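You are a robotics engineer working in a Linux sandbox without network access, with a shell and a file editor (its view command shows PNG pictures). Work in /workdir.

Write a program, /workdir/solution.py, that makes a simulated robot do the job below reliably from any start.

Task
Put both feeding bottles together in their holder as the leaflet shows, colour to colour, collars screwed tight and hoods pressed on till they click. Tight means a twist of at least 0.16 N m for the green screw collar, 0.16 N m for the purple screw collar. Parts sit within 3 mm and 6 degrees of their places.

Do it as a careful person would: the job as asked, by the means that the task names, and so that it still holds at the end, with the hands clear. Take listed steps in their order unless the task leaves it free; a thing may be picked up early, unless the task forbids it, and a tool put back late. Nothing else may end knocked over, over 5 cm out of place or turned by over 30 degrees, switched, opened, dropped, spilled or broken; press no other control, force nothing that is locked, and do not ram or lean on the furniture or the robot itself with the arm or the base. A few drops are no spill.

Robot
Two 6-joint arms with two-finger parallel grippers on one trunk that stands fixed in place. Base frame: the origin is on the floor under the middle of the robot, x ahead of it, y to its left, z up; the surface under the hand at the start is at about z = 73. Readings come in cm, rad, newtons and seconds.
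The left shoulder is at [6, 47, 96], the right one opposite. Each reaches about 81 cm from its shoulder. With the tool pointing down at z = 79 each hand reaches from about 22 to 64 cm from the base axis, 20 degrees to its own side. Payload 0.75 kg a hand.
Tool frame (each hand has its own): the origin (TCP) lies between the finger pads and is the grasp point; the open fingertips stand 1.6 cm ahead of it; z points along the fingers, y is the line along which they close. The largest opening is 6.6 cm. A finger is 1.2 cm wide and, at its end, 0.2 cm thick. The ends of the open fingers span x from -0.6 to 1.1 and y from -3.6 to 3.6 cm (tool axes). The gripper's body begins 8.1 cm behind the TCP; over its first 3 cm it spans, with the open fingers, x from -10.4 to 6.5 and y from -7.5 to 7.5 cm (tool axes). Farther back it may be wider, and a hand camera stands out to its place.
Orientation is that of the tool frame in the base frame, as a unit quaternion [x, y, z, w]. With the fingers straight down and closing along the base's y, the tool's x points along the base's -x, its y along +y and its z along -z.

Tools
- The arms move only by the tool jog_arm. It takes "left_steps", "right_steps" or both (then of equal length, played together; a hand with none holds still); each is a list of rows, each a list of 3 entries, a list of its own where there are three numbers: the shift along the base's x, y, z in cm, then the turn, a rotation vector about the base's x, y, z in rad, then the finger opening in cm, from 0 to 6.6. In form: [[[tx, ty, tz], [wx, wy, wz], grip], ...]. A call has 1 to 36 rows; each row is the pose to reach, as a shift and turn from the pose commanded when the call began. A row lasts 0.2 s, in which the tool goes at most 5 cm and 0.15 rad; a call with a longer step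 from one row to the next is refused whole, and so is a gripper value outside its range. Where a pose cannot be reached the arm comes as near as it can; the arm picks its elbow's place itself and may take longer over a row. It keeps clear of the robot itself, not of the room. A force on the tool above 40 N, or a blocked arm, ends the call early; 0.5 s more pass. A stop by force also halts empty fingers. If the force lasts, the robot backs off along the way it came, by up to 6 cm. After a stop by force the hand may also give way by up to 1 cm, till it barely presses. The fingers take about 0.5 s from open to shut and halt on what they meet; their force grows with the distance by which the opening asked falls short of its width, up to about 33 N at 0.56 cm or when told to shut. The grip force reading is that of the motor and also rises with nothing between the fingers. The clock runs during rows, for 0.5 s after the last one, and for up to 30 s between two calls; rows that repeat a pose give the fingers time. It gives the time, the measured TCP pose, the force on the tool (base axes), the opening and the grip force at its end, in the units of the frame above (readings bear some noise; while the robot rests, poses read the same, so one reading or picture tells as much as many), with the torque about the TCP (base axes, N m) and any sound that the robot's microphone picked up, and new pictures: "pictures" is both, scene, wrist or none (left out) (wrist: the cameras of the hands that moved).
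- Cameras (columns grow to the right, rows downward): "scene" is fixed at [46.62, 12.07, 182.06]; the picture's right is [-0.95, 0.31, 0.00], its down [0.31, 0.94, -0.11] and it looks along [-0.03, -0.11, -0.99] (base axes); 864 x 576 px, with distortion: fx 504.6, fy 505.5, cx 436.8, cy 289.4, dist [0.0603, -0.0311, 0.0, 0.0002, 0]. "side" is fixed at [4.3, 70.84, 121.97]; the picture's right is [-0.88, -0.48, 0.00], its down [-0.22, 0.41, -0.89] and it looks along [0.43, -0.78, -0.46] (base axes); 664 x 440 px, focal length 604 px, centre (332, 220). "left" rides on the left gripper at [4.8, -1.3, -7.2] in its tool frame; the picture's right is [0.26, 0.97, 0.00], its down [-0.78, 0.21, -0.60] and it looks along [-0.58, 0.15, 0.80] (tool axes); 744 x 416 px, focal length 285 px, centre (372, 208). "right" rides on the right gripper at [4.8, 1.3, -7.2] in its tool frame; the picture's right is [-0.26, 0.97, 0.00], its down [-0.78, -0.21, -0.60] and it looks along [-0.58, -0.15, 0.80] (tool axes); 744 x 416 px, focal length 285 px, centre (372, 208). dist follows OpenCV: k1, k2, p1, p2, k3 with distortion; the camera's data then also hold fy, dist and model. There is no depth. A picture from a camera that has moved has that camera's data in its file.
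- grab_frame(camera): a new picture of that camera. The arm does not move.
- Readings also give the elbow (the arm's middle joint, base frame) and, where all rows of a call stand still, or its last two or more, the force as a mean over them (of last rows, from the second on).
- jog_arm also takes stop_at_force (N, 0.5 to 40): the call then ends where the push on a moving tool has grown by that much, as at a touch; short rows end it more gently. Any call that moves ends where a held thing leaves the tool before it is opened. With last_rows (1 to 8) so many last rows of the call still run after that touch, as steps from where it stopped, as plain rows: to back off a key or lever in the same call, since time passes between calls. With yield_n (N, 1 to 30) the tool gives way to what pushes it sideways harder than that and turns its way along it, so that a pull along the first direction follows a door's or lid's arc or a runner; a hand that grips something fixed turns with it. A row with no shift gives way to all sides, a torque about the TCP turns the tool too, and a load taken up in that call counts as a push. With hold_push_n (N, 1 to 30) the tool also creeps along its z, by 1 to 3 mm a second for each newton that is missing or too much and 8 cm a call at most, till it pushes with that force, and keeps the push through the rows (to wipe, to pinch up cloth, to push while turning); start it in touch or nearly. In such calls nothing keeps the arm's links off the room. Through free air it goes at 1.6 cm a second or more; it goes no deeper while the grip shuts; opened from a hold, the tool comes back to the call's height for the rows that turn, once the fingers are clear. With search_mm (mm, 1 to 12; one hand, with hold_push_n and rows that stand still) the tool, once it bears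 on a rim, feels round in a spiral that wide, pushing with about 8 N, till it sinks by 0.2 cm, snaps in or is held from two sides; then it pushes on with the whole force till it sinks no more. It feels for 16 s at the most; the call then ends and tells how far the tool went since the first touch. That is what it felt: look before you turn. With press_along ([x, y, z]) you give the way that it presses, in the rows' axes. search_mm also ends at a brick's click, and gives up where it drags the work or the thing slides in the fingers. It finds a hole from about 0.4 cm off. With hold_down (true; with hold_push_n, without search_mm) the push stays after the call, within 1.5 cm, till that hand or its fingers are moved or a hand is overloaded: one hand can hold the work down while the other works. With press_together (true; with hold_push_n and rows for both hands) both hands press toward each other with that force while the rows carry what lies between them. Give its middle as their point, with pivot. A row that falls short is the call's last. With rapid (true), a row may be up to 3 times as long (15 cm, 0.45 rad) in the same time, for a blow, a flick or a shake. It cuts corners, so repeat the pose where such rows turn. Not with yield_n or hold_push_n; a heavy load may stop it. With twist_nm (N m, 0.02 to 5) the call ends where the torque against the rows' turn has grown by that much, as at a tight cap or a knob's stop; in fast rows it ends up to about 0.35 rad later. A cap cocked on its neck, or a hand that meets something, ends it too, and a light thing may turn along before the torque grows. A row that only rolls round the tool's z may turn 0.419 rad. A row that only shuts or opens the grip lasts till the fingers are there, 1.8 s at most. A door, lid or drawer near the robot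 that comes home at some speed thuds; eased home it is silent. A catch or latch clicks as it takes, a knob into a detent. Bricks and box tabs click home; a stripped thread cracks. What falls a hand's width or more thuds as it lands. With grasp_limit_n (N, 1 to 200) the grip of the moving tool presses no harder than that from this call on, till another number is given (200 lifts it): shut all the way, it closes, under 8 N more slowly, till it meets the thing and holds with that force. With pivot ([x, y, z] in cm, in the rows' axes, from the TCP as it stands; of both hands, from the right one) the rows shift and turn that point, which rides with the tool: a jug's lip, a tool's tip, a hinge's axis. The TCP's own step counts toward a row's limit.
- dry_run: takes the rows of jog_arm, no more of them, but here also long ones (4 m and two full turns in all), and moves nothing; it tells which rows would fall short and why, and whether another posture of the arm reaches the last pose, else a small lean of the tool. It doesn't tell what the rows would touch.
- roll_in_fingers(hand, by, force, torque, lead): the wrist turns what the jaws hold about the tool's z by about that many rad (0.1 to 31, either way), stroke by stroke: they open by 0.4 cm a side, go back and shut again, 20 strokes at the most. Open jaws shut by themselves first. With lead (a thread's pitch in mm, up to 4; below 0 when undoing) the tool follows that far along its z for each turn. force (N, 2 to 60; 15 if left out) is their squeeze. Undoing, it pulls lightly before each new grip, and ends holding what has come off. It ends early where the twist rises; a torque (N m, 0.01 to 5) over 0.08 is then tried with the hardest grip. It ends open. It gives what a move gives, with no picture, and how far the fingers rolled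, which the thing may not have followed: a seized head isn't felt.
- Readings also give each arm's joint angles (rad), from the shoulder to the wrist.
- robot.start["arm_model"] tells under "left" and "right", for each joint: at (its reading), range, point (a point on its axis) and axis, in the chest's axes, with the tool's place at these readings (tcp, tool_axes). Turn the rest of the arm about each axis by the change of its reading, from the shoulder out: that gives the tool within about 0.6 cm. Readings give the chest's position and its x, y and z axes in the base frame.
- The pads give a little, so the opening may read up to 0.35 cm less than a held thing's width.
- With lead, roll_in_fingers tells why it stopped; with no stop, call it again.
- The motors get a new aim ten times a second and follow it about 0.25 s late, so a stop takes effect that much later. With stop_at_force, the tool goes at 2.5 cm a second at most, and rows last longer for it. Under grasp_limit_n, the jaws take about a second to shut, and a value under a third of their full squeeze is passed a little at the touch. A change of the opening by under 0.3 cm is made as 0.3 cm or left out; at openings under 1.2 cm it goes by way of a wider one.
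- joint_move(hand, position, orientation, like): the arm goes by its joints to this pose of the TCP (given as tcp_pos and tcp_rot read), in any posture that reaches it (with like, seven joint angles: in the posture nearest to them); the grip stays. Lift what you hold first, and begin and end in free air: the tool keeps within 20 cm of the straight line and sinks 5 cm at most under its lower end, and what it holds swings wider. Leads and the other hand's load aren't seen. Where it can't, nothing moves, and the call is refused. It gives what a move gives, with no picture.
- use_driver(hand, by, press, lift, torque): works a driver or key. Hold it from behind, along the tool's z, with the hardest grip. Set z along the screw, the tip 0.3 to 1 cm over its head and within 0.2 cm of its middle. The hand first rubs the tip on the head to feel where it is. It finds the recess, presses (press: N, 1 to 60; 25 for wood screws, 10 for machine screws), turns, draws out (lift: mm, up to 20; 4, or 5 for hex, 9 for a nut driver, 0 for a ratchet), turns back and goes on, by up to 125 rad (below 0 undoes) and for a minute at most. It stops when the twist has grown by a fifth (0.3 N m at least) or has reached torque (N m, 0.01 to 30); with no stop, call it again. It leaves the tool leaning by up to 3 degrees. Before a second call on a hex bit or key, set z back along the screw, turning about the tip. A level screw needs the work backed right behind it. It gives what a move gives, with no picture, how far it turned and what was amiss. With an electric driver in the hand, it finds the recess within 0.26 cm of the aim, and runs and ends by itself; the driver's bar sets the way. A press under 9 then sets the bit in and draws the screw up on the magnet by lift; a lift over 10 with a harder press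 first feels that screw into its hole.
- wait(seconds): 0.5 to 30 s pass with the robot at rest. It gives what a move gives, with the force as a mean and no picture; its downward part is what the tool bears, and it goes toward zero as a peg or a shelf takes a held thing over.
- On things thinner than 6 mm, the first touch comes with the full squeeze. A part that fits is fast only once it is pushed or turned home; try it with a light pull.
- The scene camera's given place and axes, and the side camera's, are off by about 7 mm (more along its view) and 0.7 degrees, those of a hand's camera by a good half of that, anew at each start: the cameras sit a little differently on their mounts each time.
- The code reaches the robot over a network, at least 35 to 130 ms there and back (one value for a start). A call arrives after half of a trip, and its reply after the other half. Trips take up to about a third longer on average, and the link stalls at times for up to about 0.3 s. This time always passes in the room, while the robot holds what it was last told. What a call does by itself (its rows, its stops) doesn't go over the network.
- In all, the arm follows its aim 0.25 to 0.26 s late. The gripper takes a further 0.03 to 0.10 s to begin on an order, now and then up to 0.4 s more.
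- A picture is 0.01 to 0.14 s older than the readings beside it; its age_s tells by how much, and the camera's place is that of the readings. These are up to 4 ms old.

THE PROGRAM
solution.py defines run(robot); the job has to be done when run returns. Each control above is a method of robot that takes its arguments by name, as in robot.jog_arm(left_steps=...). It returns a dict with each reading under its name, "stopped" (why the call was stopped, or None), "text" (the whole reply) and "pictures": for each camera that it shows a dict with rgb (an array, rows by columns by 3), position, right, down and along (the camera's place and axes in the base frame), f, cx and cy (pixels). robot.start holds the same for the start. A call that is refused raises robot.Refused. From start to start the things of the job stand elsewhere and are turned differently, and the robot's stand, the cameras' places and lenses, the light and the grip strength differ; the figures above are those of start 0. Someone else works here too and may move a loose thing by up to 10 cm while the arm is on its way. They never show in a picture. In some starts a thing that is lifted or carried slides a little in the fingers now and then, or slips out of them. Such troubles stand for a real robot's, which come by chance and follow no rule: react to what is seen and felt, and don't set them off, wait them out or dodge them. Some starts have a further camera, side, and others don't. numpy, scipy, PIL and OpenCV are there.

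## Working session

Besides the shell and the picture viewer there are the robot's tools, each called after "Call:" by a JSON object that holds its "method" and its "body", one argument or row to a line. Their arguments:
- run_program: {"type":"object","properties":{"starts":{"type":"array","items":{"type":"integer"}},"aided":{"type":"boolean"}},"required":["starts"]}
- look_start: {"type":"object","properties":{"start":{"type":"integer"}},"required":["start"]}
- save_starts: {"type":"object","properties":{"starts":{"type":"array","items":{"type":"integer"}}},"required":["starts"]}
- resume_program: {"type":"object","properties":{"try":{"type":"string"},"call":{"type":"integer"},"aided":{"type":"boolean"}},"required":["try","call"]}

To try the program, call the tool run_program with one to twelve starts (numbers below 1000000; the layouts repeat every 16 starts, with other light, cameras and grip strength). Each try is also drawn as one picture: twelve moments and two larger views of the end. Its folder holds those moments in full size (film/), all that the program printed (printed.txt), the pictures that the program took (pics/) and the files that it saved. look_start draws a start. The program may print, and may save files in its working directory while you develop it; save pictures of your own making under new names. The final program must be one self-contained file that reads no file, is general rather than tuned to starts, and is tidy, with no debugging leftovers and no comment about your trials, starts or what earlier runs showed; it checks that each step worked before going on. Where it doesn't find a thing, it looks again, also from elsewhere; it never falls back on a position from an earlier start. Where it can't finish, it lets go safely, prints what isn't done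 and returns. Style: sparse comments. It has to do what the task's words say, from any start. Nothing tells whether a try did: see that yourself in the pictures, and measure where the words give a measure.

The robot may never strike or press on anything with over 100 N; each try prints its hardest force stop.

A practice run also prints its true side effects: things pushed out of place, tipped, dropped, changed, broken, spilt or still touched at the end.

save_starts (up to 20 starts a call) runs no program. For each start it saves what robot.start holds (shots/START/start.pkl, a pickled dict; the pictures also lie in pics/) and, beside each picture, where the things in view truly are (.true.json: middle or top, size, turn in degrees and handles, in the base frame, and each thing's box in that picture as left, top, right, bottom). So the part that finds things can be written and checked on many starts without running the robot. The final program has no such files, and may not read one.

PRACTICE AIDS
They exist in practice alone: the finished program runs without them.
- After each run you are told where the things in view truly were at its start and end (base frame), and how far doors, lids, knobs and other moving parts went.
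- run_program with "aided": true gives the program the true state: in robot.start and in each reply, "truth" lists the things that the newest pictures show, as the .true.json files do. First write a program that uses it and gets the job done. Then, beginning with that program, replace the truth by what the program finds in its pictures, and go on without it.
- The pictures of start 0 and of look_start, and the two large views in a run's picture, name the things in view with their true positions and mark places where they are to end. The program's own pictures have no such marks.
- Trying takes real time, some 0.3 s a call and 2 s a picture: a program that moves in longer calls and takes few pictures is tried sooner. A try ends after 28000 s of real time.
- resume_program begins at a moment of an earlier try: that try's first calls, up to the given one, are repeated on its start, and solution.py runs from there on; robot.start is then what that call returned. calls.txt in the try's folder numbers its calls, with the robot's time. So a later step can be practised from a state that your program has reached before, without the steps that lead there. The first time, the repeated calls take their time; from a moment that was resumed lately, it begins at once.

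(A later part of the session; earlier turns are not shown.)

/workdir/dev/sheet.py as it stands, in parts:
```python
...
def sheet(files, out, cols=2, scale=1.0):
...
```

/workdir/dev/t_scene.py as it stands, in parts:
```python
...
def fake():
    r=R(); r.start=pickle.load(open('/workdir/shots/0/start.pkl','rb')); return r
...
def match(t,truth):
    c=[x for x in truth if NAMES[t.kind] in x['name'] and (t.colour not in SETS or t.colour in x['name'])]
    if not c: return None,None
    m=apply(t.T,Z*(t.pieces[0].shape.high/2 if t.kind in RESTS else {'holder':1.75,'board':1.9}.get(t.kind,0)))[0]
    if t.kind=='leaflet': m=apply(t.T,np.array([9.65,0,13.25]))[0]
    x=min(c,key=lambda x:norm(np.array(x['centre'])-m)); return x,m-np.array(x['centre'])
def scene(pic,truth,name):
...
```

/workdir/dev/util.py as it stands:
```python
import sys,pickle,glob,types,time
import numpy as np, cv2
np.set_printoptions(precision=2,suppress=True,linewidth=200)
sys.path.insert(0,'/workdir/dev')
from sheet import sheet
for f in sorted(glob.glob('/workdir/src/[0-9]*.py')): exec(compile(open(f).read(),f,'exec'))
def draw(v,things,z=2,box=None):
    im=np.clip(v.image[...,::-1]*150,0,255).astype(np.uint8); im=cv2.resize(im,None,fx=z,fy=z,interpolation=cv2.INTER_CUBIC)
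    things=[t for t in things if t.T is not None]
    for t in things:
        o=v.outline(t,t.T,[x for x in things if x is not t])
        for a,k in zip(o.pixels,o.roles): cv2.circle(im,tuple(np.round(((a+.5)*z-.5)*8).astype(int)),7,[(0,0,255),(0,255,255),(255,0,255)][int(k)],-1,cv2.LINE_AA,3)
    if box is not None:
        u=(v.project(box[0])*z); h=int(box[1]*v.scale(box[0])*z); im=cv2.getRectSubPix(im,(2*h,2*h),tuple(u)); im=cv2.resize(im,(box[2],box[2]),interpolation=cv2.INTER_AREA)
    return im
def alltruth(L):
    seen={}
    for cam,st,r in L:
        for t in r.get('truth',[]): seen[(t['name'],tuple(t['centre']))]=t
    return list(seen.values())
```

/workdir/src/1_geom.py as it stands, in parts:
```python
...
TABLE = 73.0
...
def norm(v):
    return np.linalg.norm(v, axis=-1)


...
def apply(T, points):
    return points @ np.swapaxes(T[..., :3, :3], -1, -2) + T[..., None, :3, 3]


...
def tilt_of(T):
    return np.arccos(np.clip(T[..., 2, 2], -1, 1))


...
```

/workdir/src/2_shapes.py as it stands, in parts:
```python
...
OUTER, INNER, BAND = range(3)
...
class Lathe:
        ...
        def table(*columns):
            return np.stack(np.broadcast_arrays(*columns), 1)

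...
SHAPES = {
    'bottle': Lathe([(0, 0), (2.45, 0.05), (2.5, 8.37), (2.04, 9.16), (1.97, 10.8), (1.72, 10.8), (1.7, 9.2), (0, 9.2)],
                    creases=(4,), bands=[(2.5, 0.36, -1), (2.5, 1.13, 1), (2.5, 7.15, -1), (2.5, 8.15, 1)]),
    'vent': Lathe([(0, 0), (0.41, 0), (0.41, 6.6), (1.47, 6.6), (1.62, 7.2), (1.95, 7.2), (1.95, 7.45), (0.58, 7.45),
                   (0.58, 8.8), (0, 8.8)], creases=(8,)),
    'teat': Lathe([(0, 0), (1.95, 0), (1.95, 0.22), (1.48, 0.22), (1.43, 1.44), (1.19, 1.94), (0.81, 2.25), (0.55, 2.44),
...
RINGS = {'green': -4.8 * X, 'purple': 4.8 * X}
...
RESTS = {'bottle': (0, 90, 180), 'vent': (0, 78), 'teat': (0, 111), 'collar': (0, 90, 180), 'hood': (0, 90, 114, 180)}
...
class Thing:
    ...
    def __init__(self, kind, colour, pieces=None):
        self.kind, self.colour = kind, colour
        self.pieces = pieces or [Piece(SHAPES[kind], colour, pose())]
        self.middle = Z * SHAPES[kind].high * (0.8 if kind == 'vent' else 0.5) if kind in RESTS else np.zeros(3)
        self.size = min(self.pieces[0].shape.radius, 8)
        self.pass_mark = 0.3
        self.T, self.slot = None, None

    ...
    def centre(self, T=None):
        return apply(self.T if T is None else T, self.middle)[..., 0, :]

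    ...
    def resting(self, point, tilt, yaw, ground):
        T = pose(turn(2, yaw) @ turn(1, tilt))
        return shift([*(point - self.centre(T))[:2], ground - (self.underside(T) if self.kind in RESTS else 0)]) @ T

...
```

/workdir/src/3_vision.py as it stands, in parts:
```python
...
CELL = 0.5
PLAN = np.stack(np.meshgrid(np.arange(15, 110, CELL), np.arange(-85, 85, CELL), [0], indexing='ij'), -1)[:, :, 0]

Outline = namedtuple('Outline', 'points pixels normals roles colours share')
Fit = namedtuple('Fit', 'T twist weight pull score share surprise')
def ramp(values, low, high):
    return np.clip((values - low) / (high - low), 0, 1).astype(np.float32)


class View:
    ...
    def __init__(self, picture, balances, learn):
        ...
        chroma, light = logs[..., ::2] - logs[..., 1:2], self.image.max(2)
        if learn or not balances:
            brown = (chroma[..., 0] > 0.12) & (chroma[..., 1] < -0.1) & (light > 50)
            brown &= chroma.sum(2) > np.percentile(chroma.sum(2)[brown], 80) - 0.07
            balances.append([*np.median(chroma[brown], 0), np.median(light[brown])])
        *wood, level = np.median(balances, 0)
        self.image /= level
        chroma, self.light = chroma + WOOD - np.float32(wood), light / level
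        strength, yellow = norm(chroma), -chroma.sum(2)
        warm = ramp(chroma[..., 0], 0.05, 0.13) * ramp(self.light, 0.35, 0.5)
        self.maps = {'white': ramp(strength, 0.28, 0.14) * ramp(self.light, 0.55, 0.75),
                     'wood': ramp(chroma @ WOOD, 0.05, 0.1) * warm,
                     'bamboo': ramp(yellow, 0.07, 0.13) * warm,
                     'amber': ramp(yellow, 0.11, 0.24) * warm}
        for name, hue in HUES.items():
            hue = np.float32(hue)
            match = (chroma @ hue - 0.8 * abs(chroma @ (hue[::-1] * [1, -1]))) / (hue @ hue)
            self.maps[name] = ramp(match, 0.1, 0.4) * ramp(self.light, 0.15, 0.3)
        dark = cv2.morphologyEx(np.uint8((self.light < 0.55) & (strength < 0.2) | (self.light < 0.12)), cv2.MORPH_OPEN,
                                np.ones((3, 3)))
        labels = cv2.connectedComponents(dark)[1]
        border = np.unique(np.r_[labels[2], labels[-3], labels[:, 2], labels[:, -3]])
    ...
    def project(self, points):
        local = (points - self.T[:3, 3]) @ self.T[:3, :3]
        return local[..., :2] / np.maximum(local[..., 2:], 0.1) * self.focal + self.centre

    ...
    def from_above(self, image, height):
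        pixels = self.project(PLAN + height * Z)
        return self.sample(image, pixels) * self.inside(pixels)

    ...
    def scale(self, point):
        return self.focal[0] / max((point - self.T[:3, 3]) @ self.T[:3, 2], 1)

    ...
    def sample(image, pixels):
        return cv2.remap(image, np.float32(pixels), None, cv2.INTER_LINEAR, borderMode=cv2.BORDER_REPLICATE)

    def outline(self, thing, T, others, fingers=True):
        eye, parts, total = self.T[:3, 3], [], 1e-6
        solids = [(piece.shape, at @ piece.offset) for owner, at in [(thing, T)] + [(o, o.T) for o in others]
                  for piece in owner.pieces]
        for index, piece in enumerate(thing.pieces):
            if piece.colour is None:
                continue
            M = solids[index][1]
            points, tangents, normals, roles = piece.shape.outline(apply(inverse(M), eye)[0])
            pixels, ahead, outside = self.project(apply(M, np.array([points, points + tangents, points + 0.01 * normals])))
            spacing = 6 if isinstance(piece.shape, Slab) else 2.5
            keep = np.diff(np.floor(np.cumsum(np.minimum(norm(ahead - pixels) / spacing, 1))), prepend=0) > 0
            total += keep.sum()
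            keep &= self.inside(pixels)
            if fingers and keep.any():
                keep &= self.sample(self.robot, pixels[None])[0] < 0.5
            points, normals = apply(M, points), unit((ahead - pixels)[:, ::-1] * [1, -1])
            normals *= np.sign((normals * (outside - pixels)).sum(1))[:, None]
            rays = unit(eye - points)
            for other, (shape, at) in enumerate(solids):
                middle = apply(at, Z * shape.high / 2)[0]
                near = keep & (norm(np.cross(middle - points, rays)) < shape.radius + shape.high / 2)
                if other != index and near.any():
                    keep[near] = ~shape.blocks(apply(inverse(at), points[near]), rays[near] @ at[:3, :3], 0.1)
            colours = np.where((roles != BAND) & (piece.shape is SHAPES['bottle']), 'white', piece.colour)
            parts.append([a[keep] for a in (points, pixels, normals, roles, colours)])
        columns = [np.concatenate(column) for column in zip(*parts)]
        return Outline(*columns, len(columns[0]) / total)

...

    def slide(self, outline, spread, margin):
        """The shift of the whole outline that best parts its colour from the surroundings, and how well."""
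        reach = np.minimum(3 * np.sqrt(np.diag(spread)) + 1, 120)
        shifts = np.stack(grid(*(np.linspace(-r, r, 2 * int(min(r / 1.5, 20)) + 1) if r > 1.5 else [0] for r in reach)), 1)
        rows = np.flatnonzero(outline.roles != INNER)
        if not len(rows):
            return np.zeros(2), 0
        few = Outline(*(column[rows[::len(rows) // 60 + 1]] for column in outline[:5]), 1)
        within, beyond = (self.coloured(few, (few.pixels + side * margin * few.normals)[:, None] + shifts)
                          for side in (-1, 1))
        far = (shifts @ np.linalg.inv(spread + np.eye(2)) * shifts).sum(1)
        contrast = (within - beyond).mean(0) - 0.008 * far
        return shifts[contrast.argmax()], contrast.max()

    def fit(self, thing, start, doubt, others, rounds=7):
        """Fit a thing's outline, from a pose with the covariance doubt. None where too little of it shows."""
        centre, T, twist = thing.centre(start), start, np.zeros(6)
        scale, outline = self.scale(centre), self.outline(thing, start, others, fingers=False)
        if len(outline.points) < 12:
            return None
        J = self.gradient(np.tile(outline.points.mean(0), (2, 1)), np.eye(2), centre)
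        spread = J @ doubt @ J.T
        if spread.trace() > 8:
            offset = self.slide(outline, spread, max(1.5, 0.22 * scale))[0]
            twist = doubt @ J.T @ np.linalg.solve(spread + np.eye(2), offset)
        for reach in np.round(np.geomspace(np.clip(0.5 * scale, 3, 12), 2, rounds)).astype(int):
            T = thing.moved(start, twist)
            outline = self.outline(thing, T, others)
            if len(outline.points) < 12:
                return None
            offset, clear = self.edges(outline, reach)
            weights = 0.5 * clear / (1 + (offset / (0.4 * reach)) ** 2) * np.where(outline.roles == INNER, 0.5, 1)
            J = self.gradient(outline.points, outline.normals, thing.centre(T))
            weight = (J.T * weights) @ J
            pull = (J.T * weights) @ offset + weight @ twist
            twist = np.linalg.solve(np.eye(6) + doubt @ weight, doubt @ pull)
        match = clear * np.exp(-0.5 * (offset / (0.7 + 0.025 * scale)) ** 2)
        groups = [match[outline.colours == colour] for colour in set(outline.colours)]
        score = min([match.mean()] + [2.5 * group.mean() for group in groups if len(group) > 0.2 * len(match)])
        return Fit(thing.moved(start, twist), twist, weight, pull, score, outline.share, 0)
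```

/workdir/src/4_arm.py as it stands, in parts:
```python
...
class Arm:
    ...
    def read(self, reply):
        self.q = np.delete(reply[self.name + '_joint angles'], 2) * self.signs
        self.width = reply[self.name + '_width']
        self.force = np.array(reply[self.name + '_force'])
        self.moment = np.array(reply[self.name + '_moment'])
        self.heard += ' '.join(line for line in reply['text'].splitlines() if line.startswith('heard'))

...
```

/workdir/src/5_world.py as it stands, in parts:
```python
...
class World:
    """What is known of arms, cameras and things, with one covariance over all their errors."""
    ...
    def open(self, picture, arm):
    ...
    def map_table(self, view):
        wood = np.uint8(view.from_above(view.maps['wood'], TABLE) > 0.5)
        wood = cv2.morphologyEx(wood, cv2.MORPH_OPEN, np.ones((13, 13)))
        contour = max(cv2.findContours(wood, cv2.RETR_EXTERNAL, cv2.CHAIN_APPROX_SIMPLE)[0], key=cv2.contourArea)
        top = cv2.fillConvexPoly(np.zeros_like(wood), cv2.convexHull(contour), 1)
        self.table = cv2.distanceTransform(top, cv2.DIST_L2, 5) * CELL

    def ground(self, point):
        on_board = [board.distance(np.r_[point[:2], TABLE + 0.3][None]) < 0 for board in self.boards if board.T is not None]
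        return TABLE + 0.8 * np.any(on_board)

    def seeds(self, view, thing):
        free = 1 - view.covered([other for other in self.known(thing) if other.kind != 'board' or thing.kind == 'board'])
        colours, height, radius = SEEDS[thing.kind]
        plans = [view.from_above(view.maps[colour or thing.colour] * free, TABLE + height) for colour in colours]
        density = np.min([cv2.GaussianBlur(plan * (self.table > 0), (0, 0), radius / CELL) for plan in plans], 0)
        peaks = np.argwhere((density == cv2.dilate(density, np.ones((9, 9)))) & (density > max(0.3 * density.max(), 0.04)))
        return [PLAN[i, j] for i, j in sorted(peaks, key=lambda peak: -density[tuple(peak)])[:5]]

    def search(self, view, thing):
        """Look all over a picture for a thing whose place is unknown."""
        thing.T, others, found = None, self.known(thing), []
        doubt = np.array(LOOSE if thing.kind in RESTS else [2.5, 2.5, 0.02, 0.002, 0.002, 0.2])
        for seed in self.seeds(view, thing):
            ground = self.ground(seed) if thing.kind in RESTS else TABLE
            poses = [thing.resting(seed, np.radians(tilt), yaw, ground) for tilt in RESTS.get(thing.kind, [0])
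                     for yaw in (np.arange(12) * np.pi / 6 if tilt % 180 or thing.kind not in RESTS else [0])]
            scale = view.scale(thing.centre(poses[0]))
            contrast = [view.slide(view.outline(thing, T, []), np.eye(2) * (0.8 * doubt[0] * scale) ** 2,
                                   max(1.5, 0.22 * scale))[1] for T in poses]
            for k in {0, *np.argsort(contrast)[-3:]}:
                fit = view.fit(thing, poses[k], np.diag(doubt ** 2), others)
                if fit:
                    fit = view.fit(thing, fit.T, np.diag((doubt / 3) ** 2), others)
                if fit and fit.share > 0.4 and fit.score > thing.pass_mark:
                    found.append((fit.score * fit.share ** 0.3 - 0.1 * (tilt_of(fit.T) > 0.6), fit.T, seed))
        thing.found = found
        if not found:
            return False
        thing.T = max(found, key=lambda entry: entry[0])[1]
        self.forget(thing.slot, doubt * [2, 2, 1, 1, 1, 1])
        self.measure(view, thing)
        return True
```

View /tmp/a.png

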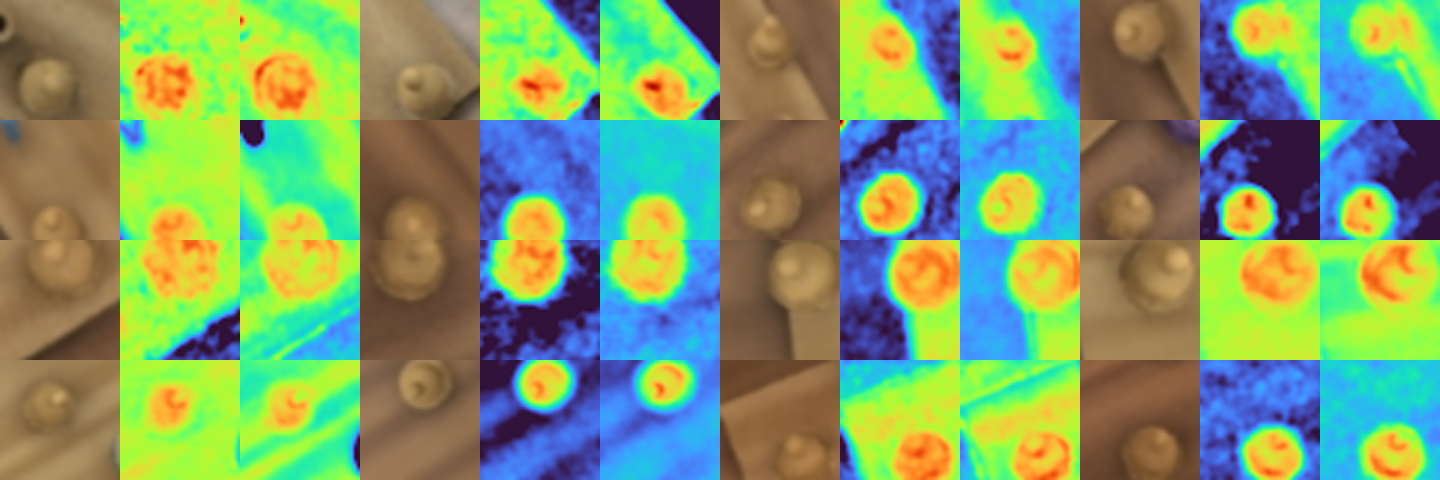

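```bash
cd /workdir && python3 - <<'EOF'
p='src/3_vision.py'; s=open(p).read()
s=s.replace("'amber': ramp(yellow, 0.11, 0.24) * warm}","'amber': ramp(yellow, 0.05, 0.28) ** 2 * warm}")
s=s.replace('''        match = clear * np.exp(-0.5 * (offset / (0.7 + 0.025 * scale)) ** 2)
        groups = [match[outline.colours == colour] for colour in set(outline.colours)]
        score = min([match.mean()] + [2.5 * group.mean() for group in groups if len(group) > 0.2 * len(match)])
''','''        score = np.mean(clear * np.exp(-0.5 * (offset / (0.7 + 0.025 * scale)) ** 2))
''')
s=s.replace('''    def fit(self, thing''','''    def banding(self, thing, T):
        """From 1 to -1: whether a bottle's bands have its own colour or the other bottle's."""
        outline = self.outline(thing, T, [])
        bands = outline.roles == BAND
        if bands.sum() < 4:
            return 0
        pixels = (outline.pixels - 0.3 * self.scale(thing.centre(T)) * outline.normals)[bands][None]
        green, purple = (self.sample(self.maps[colour], pixels).mean() for colour in RINGS)
        return (green - purple) / (green + purple + 0.1) * (1 if thing.colour == 'green' else -1)

    def fit(self, thing''')
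open(p,'w').write(s)
p='src/2_shapes.py'; s=open(p).read()
s=s.replace('''        self.middle = Z * SHAPES[kind].high * (0.8 if kind == 'vent' else 0.5) if kind in RESTS else np.zeros(3)
''','''        self.middle = apply(self.pieces[0].offset, Z * self.pieces[0].shape.high * (0.8 if kind == 'vent' else 0.5))[0]
''')
open(p,'w').write(s)
p='src/5_world.py'; s=open(p).read()
s=s.replace('''        density = np.min([cv2.GaussianBlur(plan * (self.table > 0), (0, 0), radius / CELL) for plan in plans], 0)
        peaks = np.argwhere((density == cv2.dilate(density, np.ones((9, 9)))) & (density > max(0.3 * density.max(), 0.04)))
        return [PLAN[i, j] for i, j in sorted(peaks, key=lambda peak: -density[tuple(peak)])[:5]]
''','''        near, wide = ([cv2.GaussianBlur(plan * (self.table > 0), (0, 0), k * radius / CELL) for plan in plans] for k in (1, 2))
        density = np.min(np.subtract(near, wide), 0)
        density *= np.min([norm(PLAN[..., :2] - arm.shoulder[:2]) for arm in self.arms], 0) < (80 if thing.kind in RESTS else 110)
        peaks = np.argwhere((density == cv2.dilate(density, np.ones((9, 9)))) & (density > max(0.2 * density.max(), 0.02)))
        return [PLAN[i, j] for i, j in sorted(peaks, key=lambda peak: -density[tuple(peak)])[:5]]
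''')
s=s.replace('''            poses = [thing.resting(seed, np.radians(tilt), yaw, ground) for tilt in RESTS.get(thing.kind, [0])
                     for yaw in (np.arange(12) * np.pi / 6 if tilt % 180 or thing.kind not in RESTS else [0])]
''','''            yaws = {'leaflet': range(-40, 41, 20), 'board': range(0, 180, 20)}.get(thing.kind, range(0, 360, 24))
            poses = [thing.resting(seed, np.radians(tilt), np.radians(yaw), ground) for tilt in RESTS.get(thing.kind, [0])
                     for yaw in (yaws if tilt % 180 or thing.kind not in RESTS else [0])]
''')
s=s.replace('''                    found.append((fit.score * fit.share ** 0.3 - 0.1 * (tilt_of(fit.T) > 0.6), fit.T, seed))
''','''                    bonus = 0.4 * view.banding(thing, fit.T) if thing.kind == 'bottle' else 0
                    found.append((fit.score * fit.share ** 0.3 - 0.1 * (tilt_of(fit.T) > 0.6) + bonus, fit.T, seed))
''')
s=s.replace("if thing.kind in RESTS else [2.5, 2.5, 0.02, 0.002, 0.002, 0.2])","if thing.kind in RESTS else [2, 2, 0.02, 0.002, 0.002, 0.2]) * ([2.5, 2.5, 10, 10, 10, 1] if thing is self.leaflet else 1)")
open(p,'w').write(s)
EOF
python3 dev/t_scene.py 16 17 18 19 20 21 22 23
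```

```text
16 4s lea 0.74/0.56 hol 0.52 boa 0.76/0.49 boa 0.51 bot 0.44/0.20 bot 0.68 ven 0.79/0.77 ven 0.77 tea 0.52/0.26 tea 0.56/0.26 col 0.53/0.32 col 0.71/0.42 hoo 0.64 hoo 0.87
17 6s lea 0.33BAD[41. 57. -0.]0 hol 0.71 boa 0.85/0.71 boa 0.73 bot 0.68/0.45 bot 1.03 ven 0.85/0.77 ven 0.78/0.33 tea 0.62/0.34 tea 0.35/0.27 col 0.42/0.37 col 0.60/0.44 hoo 0.91 hoo 0.98
18 6s lea 0.26BAD[ 41. -45.  -0.]0 hol 0.71 boa 0.90/0.64 boa 0.76 bot 0.62/0.17 bot 0.69/0.41 ven 0.91/0.65 ven 0.65 tea 0.60/0.38 tea 0.36/0.32 col 0.65/0.36 col 0.66/0.41 hoo 0.92 hoo 0.78
19 6s lea 0.35/0.30BAD[41. 35. -0.]0 hol 0.70 boa 0.60/0.50 boa 0.47 bot 0.47/0.08 bot 0.78 ven 0.88/0.87 ven 0.87/0.21 tea 0.39/0.37 tea 0.37/0.35 col 0.69/0.43 col 0.71/0.37 hoo 0.59/0.30 hoo 0.73
20 3s lea 0.66 hol 0.71 boa 0.78/0.71 boa 0.73 bot 0.50/0.22 bot 1.00 ven 0.81/0.80 ven 0.78 tea 0.58/0.50 tea 0.58/0.20 col 0.82/0.37 col 0.70/0.35 hoo 0.50 hoo 0.78
21 4s lea 0.64 hol 0.67 boa 0.83/0.75 boa 0.84 bot 0.53/0.22 bot 0.85/0.17 ven 0.83/0.78 ven 0.76 tea 0.64/0.54 tea 0.57 col 0.80/0.21 col 0.84/0.33 hoo 0.50 hoo 0.87
22 4s lea 0.54 hol 0.67 boa 0.87/0.56 boa 0.57 bot 0.41/0.38BAD[  3. -59.  -0.]1 bot 0.38BAD[-4. 60. -0.]1 ven 0.86/0.79 ven 0.82 tea 0.59/0.46 tea 0.49/0.33 col 0.41/0.26 col 0.57/0.45BAD[-11.   4.  -1.]3 hoo 0.55 hoo 0.68BAD[ 8. -2.  1.]7
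23 6s lea 0.44/0.42BAD[40. 50. -0.]0 hol 0.63 boa 0.72/0.57 boa 0.58/0.40 bot 0.65/0.12 bot 0.72 ven 0.84/0.82 ven 0.83 tea 0.54/0.49 tea 0.50/0.22 col 0.77/0.27 col 0.68/0.39 hoo 0.74/0.38 hoo 0.77/0.23
```

```bash
cd /workdir && cat > /tmp/m3.py <<'EOF'
exec(open('/workdir/dev/t_scene.py').read().split("if __name__")[0])
ims=[]
for s in map(int,sys.argv[1:]):
    L=pickle.load(open(f'/workdir/runs/017_start{s}/log.pkl','rb'))
    w,v=scene(L[0][2]['pictures']['scene'],alltruth(L),s)
    P=[t for t in w.parts.values() if t.T is not None]
    ims+=[draw(v,[],4,(t.centre(),5,150)) for t in P]+[draw(v,w.things,4,(t.centre(),5,150)) for t in P]
sheet(ims,'/tmp/a.png',10,1)
EOF
python3 /tmp/m3.py 22 17 19
```

```text
22 4s lea 0.54 hol 0.67 boa 0.87/0.56 boa 0.57 bot 0.41/0.38BAD[  3. -59.  -0.]1 bot 0.38BAD[-4. 60. -0.]1 ven 0.86/0.79 ven 0.82 tea 0.59/0.46 tea 0.49/0.33 col 0.41/0.26 col 0.57/0.45BAD[-11.   4.  -1.]3 hoo 0.55 hoo 0.68BAD[ 8. -2.  1.]7
17 6s lea 0.33BAD[41. 57. -0.]0 hol 0.71 boa 0.85/0.71 boa 0.73 bot 0.68/0.45 bot 1.03 ven 0.85/0.77 ven 0.78/0.33 tea 0.62/0.34 tea 0.35/0.27 col 0.42/0.37 col 0.60/0.44 hoo 0.91 hoo 0.98
19 6s lea 0.35/0.30BAD[41. 35. -0.]0 hol 0.70 boa 0.60/0.50 boa 0.47 bot 0.47/0.08 bot 0.78 ven 0.88/0.87 ven 0.87/0.21 tea 0.39/0.37 tea 0.37/0.35 col 0.69/0.43 col 0.71/0.37 hoo 0.59/0.30 hoo 0.73
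```

View /tmp/a.png

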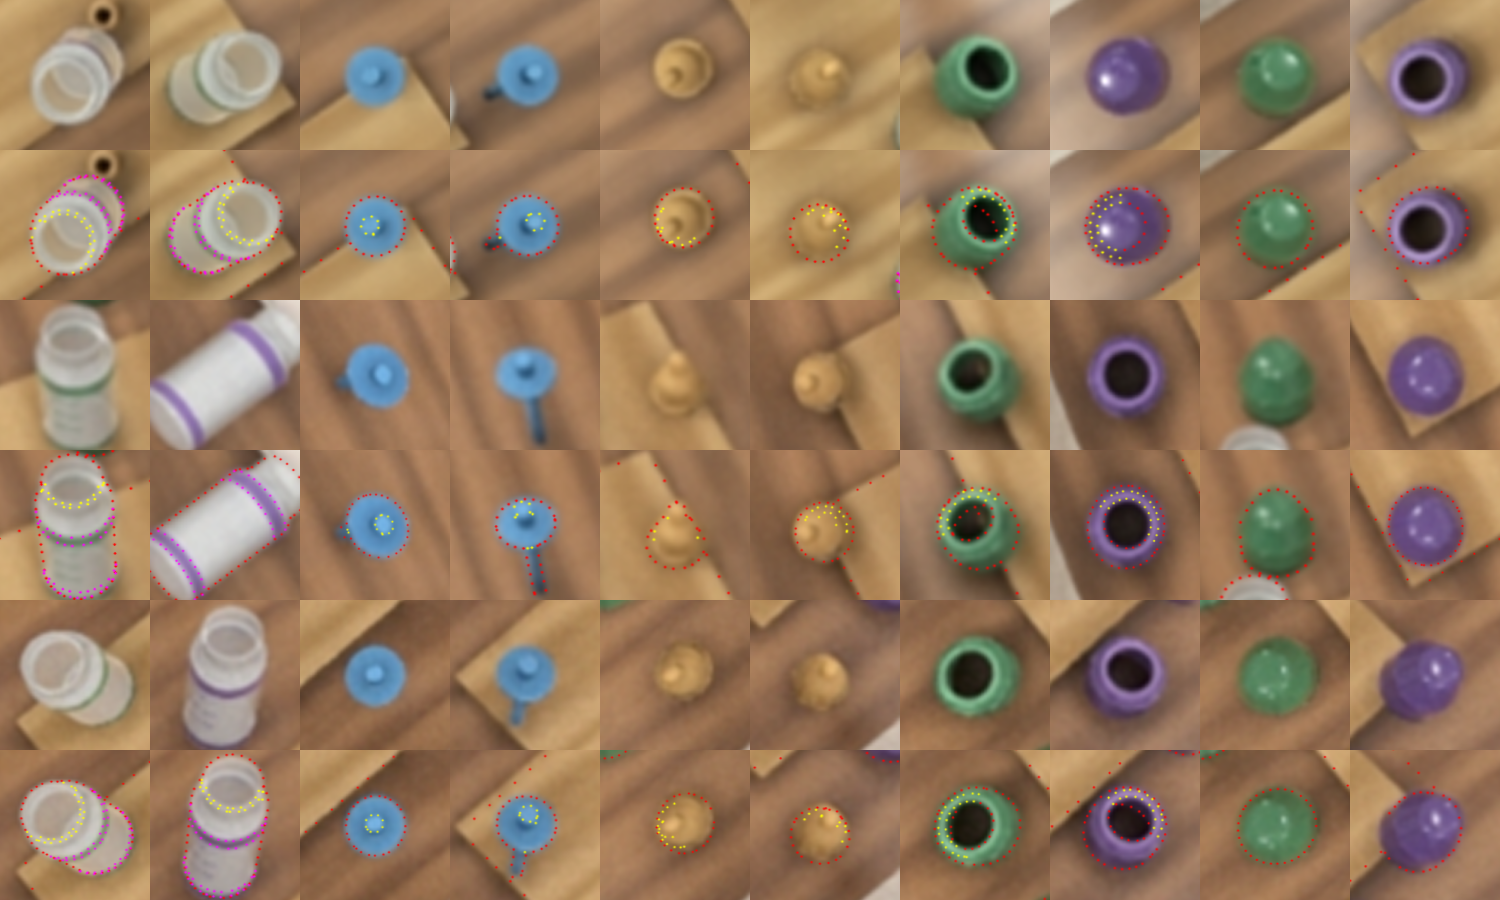

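```bash
cd /workdir && python3 - <<'EOF'
p='src/3_vision.py'; s=open(p).read()
a=s.index('    def banding('); b=s.index('    def fit(self, thing')
s=s[:a]+'''    def marks(self, thing, T):
        """From -1 to 1: whether the marks show that tell a part from its look-alikes."""
        if thing.kind == 'bottle':
            outline = self.outline(thing, T, [])
            bands = outline.roles == BAND
            steps = np.array([-0.35, 0.5])[:, None, None] * self.scale(thing.centre(T)) * outline.normals[bands]
            band, beside = self.sample(self.yellow, outline.pixels[bands] + steps).mean(1) if bands.any() else (0, 0)
            return np.clip(8 * (band - beside), -1, 1) * (1 if thing.colour == 'green' else -1)
        if thing.kind not in ('teat', 'collar', 'hood'):
            return 0
        middle = self.project(apply(T, np.c_[0.7 * np.cos(AROUND), 0.7 * np.sin(AROUND), np.full(64, 2.2)]))[None]
        if thing.kind == 'teat':
            return np.clip(4 * self.sample(self.maps['amber'], middle).mean() - 2, -1, 1)
        hole = ramp(self.sample(self.light, middle), 0.5, 0.3).mean()
        return 2 * hole - 1 if thing.kind == 'collar' else 1 - 2 * hole

'''+s[b:]
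s=s.replace("strength, yellow = norm(chroma), -chroma.sum(2)","strength, self.yellow = norm(chroma), -chroma.sum(2)").replace("ramp(yellow,","ramp(self.yellow,")
open(p,'w').write(s)
p='src/5_world.py'; s=open(p).read()
s=s.replace('''                    bonus = 0.4 * view.banding(thing, fit.T) if thing.kind == 'bottle' else 0
                    found.append((fit.score * fit.share ** 0.3 - 0.1 * (tilt_of(fit.T) > 0.6) + bonus, fit.T, seed))
''','''                    merit = fit.score * fit.share ** 0.3 + 0.2 * view.marks(thing, fit.T) - 0.1 * (tilt_of(fit.T) > 0.6)
                    found.append((merit, fit.T, seed))
''')
s=s.replace('''        plans = [view.from_above(view.maps[colour or thing.colour] * free, TABLE + height) for colour in colours]
        near, wide = ([cv2.GaussianBlur(plan * (self.table > 0), (0, 0), k * radius / CELL) for plan in plans] for k in (1, 2))
''','''        eye = view.T[:3, 3]
        on_table = self.inland(eye + (PLAN - eye) * (eye[2] - TABLE) / max(eye[2] - TABLE - height, 1)) > 0
        plans = [view.from_above(view.maps[colour or thing.colour] * free, TABLE + height) * on_table for colour in colours]
        near, wide = ([cv2.GaussianBlur(plan, (0, 0), k * radius / CELL) for plan in plans] for k in (1, 2))
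''')
s=s.replace('''    def ground(self, point):''','''    def inland(self, points):
        """How far points lie within the table's edge."""
        cells = np.clip((points - PLAN[0, 0])[..., :2] / CELL, 0, np.array(self.table.shape) - 1).astype(int)
        return self.table[cells[..., 0], cells[..., 1]]

    def ground(self, point):''')
s=s.replace("top = cv2.fillConvexPoly(np.zeros_like(wood), cv2.convexHull(contour), 1)","top = np.pad(cv2.fillConvexPoly(np.zeros_like(wood), cv2.convexHull(contour), 1)[1:-1, 1:-1], 1)")
open(p,'w').write(s)
EOF
cat >> dev/t_scene.py <<'EOF'
EOF
cat > dev/t_shots.py <<'EOF'
exec(open('/workdir/dev/t_scene.py').read().split("if __name__")[0])
for s in map(int,sys.argv[1:]):
    st=pickle.load(open(f'/workdir/shots/{s}/start.pkl','rb')); T={}
    for f in glob.glob(f'/workdir/shots/{s}/pics/*.true.json'):
        d=json.load(open(f)); d=d if isinstance(d,list) else d.get('things',d)
        for t in d: T[(t['name'],tuple(t['centre']))]=dict(t,tilt=t.get('tilt',0))
    w,v=scene(st['pictures']['scene'],list(T.values()),s)
EOF
python3 dev/t_scene.py 16 17 18 19 20 21 22 23 > /tmp/o1 & python3 dev/t_shots.py 8 9 10 11 12 13 14 15; wait; cat /tmp/o1
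```

```text
8 4s lea 0.40/0.33 hol 0.65 boa 0.88/0.61 boa 0.60 bot 0.70/0.29 bot 0.54 ven 0.92/0.85 ven 0.86 tea 0.80/0.43 tea 0.51/0.23 col 0.64/0.19 col 0.65/0.15BAD[ 1.  0. -1.]170 hoo 0.93 hoo 0.99
9 3s lea 0.90 hol 0.67 boa 0.81/0.45 boa 0.46 bot 0.31BAD[ 24. -68.  -0.]1 bottle:LOST ven 0.82/0.81 ven 0.81 tea 0.61/0.59 tea 0.57/0.11 col 0.35BAD[  23. -107.    1.]92 col 0.88 hood:LOST hood:LOST
10 3s lea 0.31 holder:LOST board:LOST board:LOST bot 0.59 bottle:LOST ven 0.84 vent:LOST tea 0.27/0.27BAD[35. 53. -0.]4 tea 0.28BAD[ 7. 14. -1.]6 collar:LOST collar:LOST hood:LOST hood:LOST
11 4s lea 0.80/0.35 hol 0.53 boa 0.89/0.83BAD[ -1. -58.  -0.]0 boa 0.81/0.32 bot 0.38/0.29 bot 0.59 ven 0.87/0.77 ven 0.77 tea 0.70/0.43 tea 0.40 col 0.81/0.06 col 0.89/0.19 hoo 0.72 hoo 0.98
12 3s lea 0.93 hol 0.68 boa 0.95/0.65 boa 0.65 bot 0.40/0.20 bot 0.64 ven 0.82/0.77 ven 0.77 tea 0.70/0.55 tea 0.54/0.07 col 0.72/0.32 col 0.30BAD[ 13. -10.   0.]3 hoo 1.13 hood:LOST
13 2s lea 0.57 hol 0.57/0.45 boa 0.62 board:LOST bot 0.22BAD[  5. -77.  -0.]1 bottle:LOST ven 0.87 vent:LOST tea 0.70/0.31 tea 0.24/0.13BAD[-1. -2. -2.]111 collar:LOST col 0.90/0.20 hood:LOST hoo 1.01
14 3s lea 0.83 hol 0.79 boa 0.63/0.31 board:LOST bot 0.30BAD[  9. -61.  -1.]1 bottle:LOST ven 0.71/0.68 ven 0.68 tea 0.62/0.42 tea 0.41/0.04 col 0.76 col 0.16/0.11BAD[-0.  1.  1.]87 hood:LOST hood:LOST
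15 5s leaflet:LOST hol 0.72/0.37 boa 0.80/0.59BAD[  1. -58.  -0.]0 boa 0.58 bot 0.68/0.25 bot 0.72/0.29 ven 0.85/0.73 ven 0.73/0.22 tea 0.60/0.59 tea 0.65/0.06 col 0.28BAD[-0. -1.  1.]89 col 0.77/0.08 hoo 0.70 hoo 1.05
16 4s lea 0.74/0.56 hol 0.52 boa 0.76/0.49 boa 0.51 bot 0.46/0.27 bot 0.61 ven 0.79/0.77 ven 0.77 tea 0.72/0.18 tea 0.76/0.18 col 0.73/0.12 col 0.58/0.22 hoo 0.84 hoo 1.07
17 5s leaflet:LOST hol 0.71 boa 0.85/0.71 boa 0.73 bot 0.52/0.25 bot 0.87 ven 0.87/0.78 ven 0.78/0.32 tea 0.60/0.42 tea 0.15/0.12BAD[-2.  7. -1.]115 col 0.49/0.20 col 0.79/0.21 hoo 1.11 hoo 1.18
18 6s lea 0.30BAD[13.  1. -0.]0 hol 0.70 boa 0.93/0.65 boa 0.66 bot 0.48/0.27 bot 0.59/0.25 ven 0.89/0.70 ven 0.70 tea 0.83/0.50 tea 0.50 col 0.82/0.14 col 0.71/0.22 hoo 1.12/0.50 hoo 1.00
19 4s lea 0.52 hol 0.72 boa 0.68/0.56 boa 0.49/0.43 bot 0.46/0.25 bot 0.69 ven 0.89/0.88 ven 0.88 tea 0.52/0.37 tea 0.47/0.26 col 0.91/0.11 col 0.87/0.11 hoo 0.82 hoo 0.92
20 3s lea 0.67 hol 0.71 boa 0.78/0.72 boa 0.73 bot 0.48/0.21 bot 0.82 ven 0.81/0.78 ven 0.76 tea 0.73/0.72 tea 0.72/0.04 col 1.02/0.15 col 0.89/0.19 hoo 0.59 hoo 0.98
21 4s lea 0.64 hol 0.67 boa 0.83/0.75 boa 0.84 bot 0.51/0.31 bot 0.75 ven 0.83/0.78 ven 0.76 tea 0.77/0.73 tea 0.75 col 0.91/0.01 col 0.95/0.13 hoo 0.70 hoo 1.07
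22 4s lea 0.60/0.30 hol 0.65 boa 0.83/0.54 boa 0.55 bot 0.39/0.34 bot 0.41 ven 0.83/0.79 ven 0.79 tea 0.69/0.68 tea 0.66/0.27 col 0.62/0.10 col 0.77/0.42 hoo 0.65 hoo 1.15
23 3s lea 0.31 hol 0.64 boa 0.74/0.62 boa 0.61 bot 0.53/0.21 bot 0.62 ven 0.90/0.83 ven 0.80 tea 0.72/0.52 tea 0.52/0.48 col 0.97/0.12 col 0.80/0.17 hoo 0.95 hoo 0.97
```

```bash
cd /workdir && python3 - <<'EOF'
p='src/3_vision.py'; s=open(p).read()
s=s.replace("'points pixels normals roles colours share'","'points pixels normals roles colours margins share'")
s=s.replace('''            parts.append([a[keep] for a in (points, pixels, normals, roles, colours)])
''','''            margins = np.full(len(points), max(1.5, 0.09 * piece.shape.radius * self.scale(M[:3, 3])))
            parts.append([a[keep] for a in (points, pixels, normals, roles, colours, margins)])
''')
s=s.replace("def slide(self, outline, spread, margin):","def slide(self, outline, spread):")
s=s.replace("for column in outline[:5]), 1)","for column in outline[:-1]), 1)")
s=s.replace("(few.pixels + side * margin * few.normals)[:, None] + shifts)","(few.pixels + side * few.margins[:, None] * few.normals)[:, None] + shifts)")
s=s.replace("self.slide(outline, spread, max(1.5, 0.22 * scale))[0]","self.slide(outline, spread)[0]")
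s=s.replace("        for reach in np.round(np.geomspace(np.clip(0.5 * scale, 3, 12), 2, rounds)).astype(int):","        widest = max(0.5, np.sqrt(doubt[5, 5]) * thing.pieces[0].shape.radius) * scale\n        for reach in np.round(np.geomspace(np.clip(widest, 3, 20), 2, rounds)).astype(int):")
open(p,'w').write(s)
p='src/5_world.py'; s=open(p).read()
s=s.replace('''np.eye(2) * (0.8 * doubt[0] * scale) ** 2,
                                   max(1.5, 0.22 * scale))[1] for T in poses]''','''np.eye(2) * (0.8 * doubt[0] * scale) ** 2)[1]
                        for T in poses]''')
open(p,'w').write(s)
EOF
cat > /tmp/m4.py <<'EOF'
exec(open('/workdir/dev/t_scene.py').read().split("if __name__")[0])
ims=[]
for s in map(int,sys.argv[1:]):
    if s>=16: L=pickle.load(open(f'/workdir/runs/017_start{s}/log.pkl','rb')); pic=L[0][2]['pictures']['scene']; tr=alltruth(L)
    else: pic=pickle.load(open(f'/workdir/shots/{s}/start.pkl','rb'))['pictures']['scene']; tr=[]
    w=World(fake()); v=w.open(pic,None); w.map_table(v); w.search(v,w.leaflet); print(s,[round(f[0],2) for f in w.leaflet.found],w.balances)
    im=draw(v,w.things,1)
    for p in w.seeds(v,w.leaflet): cv2.circle(im,tuple(v.project(p+86*Z).astype(int)),5,(255,0,0),-1)
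    e=PLAN[(w.table>0)&(w.table<0.8)]
    for u in v.project(e+TABLE*Z): cv2.circle(im,tuple(u.astype(int)),1,(0,255,0),-1)
    ims.append(im)
sheet(ims,'/tmp/a.png',2,0.9)
EOF
python3 /tmp/m4.py 10 15 8 17 18 23
```

```text
10 [np.float64(0.32)] {None: [[np.float32(0.34721565), np.float32(-0.37870193), np.float32(139.28674)]]}
15 [np.float64(0.57), np.float64(0.55)] {None: [[np.float32(0.27268124), np.float32(-0.3315091), np.float32(141.00346)]]}
8 [np.float64(0.66), np.float64(0.68)] {None: [[np.float32(0.2673297), np.float32(-0.2994833), np.float32(129.42722)]]}
17 [np.float64(0.65), np.float64(0.68)] {None: [[np.float32(0.29086876), np.float32(-0.30551767), np.float32(126.9062)]]}
18 [np.float64(0.95), np.float64(0.95)] {None: [[np.float32(0.3092966), np.float32(-0.33028078), np.float32(126.51537)]]}
23 [np.float64(0.88), np.float64(0.88)] {None: [[np.float32(0.3605008), np.float32(-0.34550667), np.float32(120.78464)]]}
```

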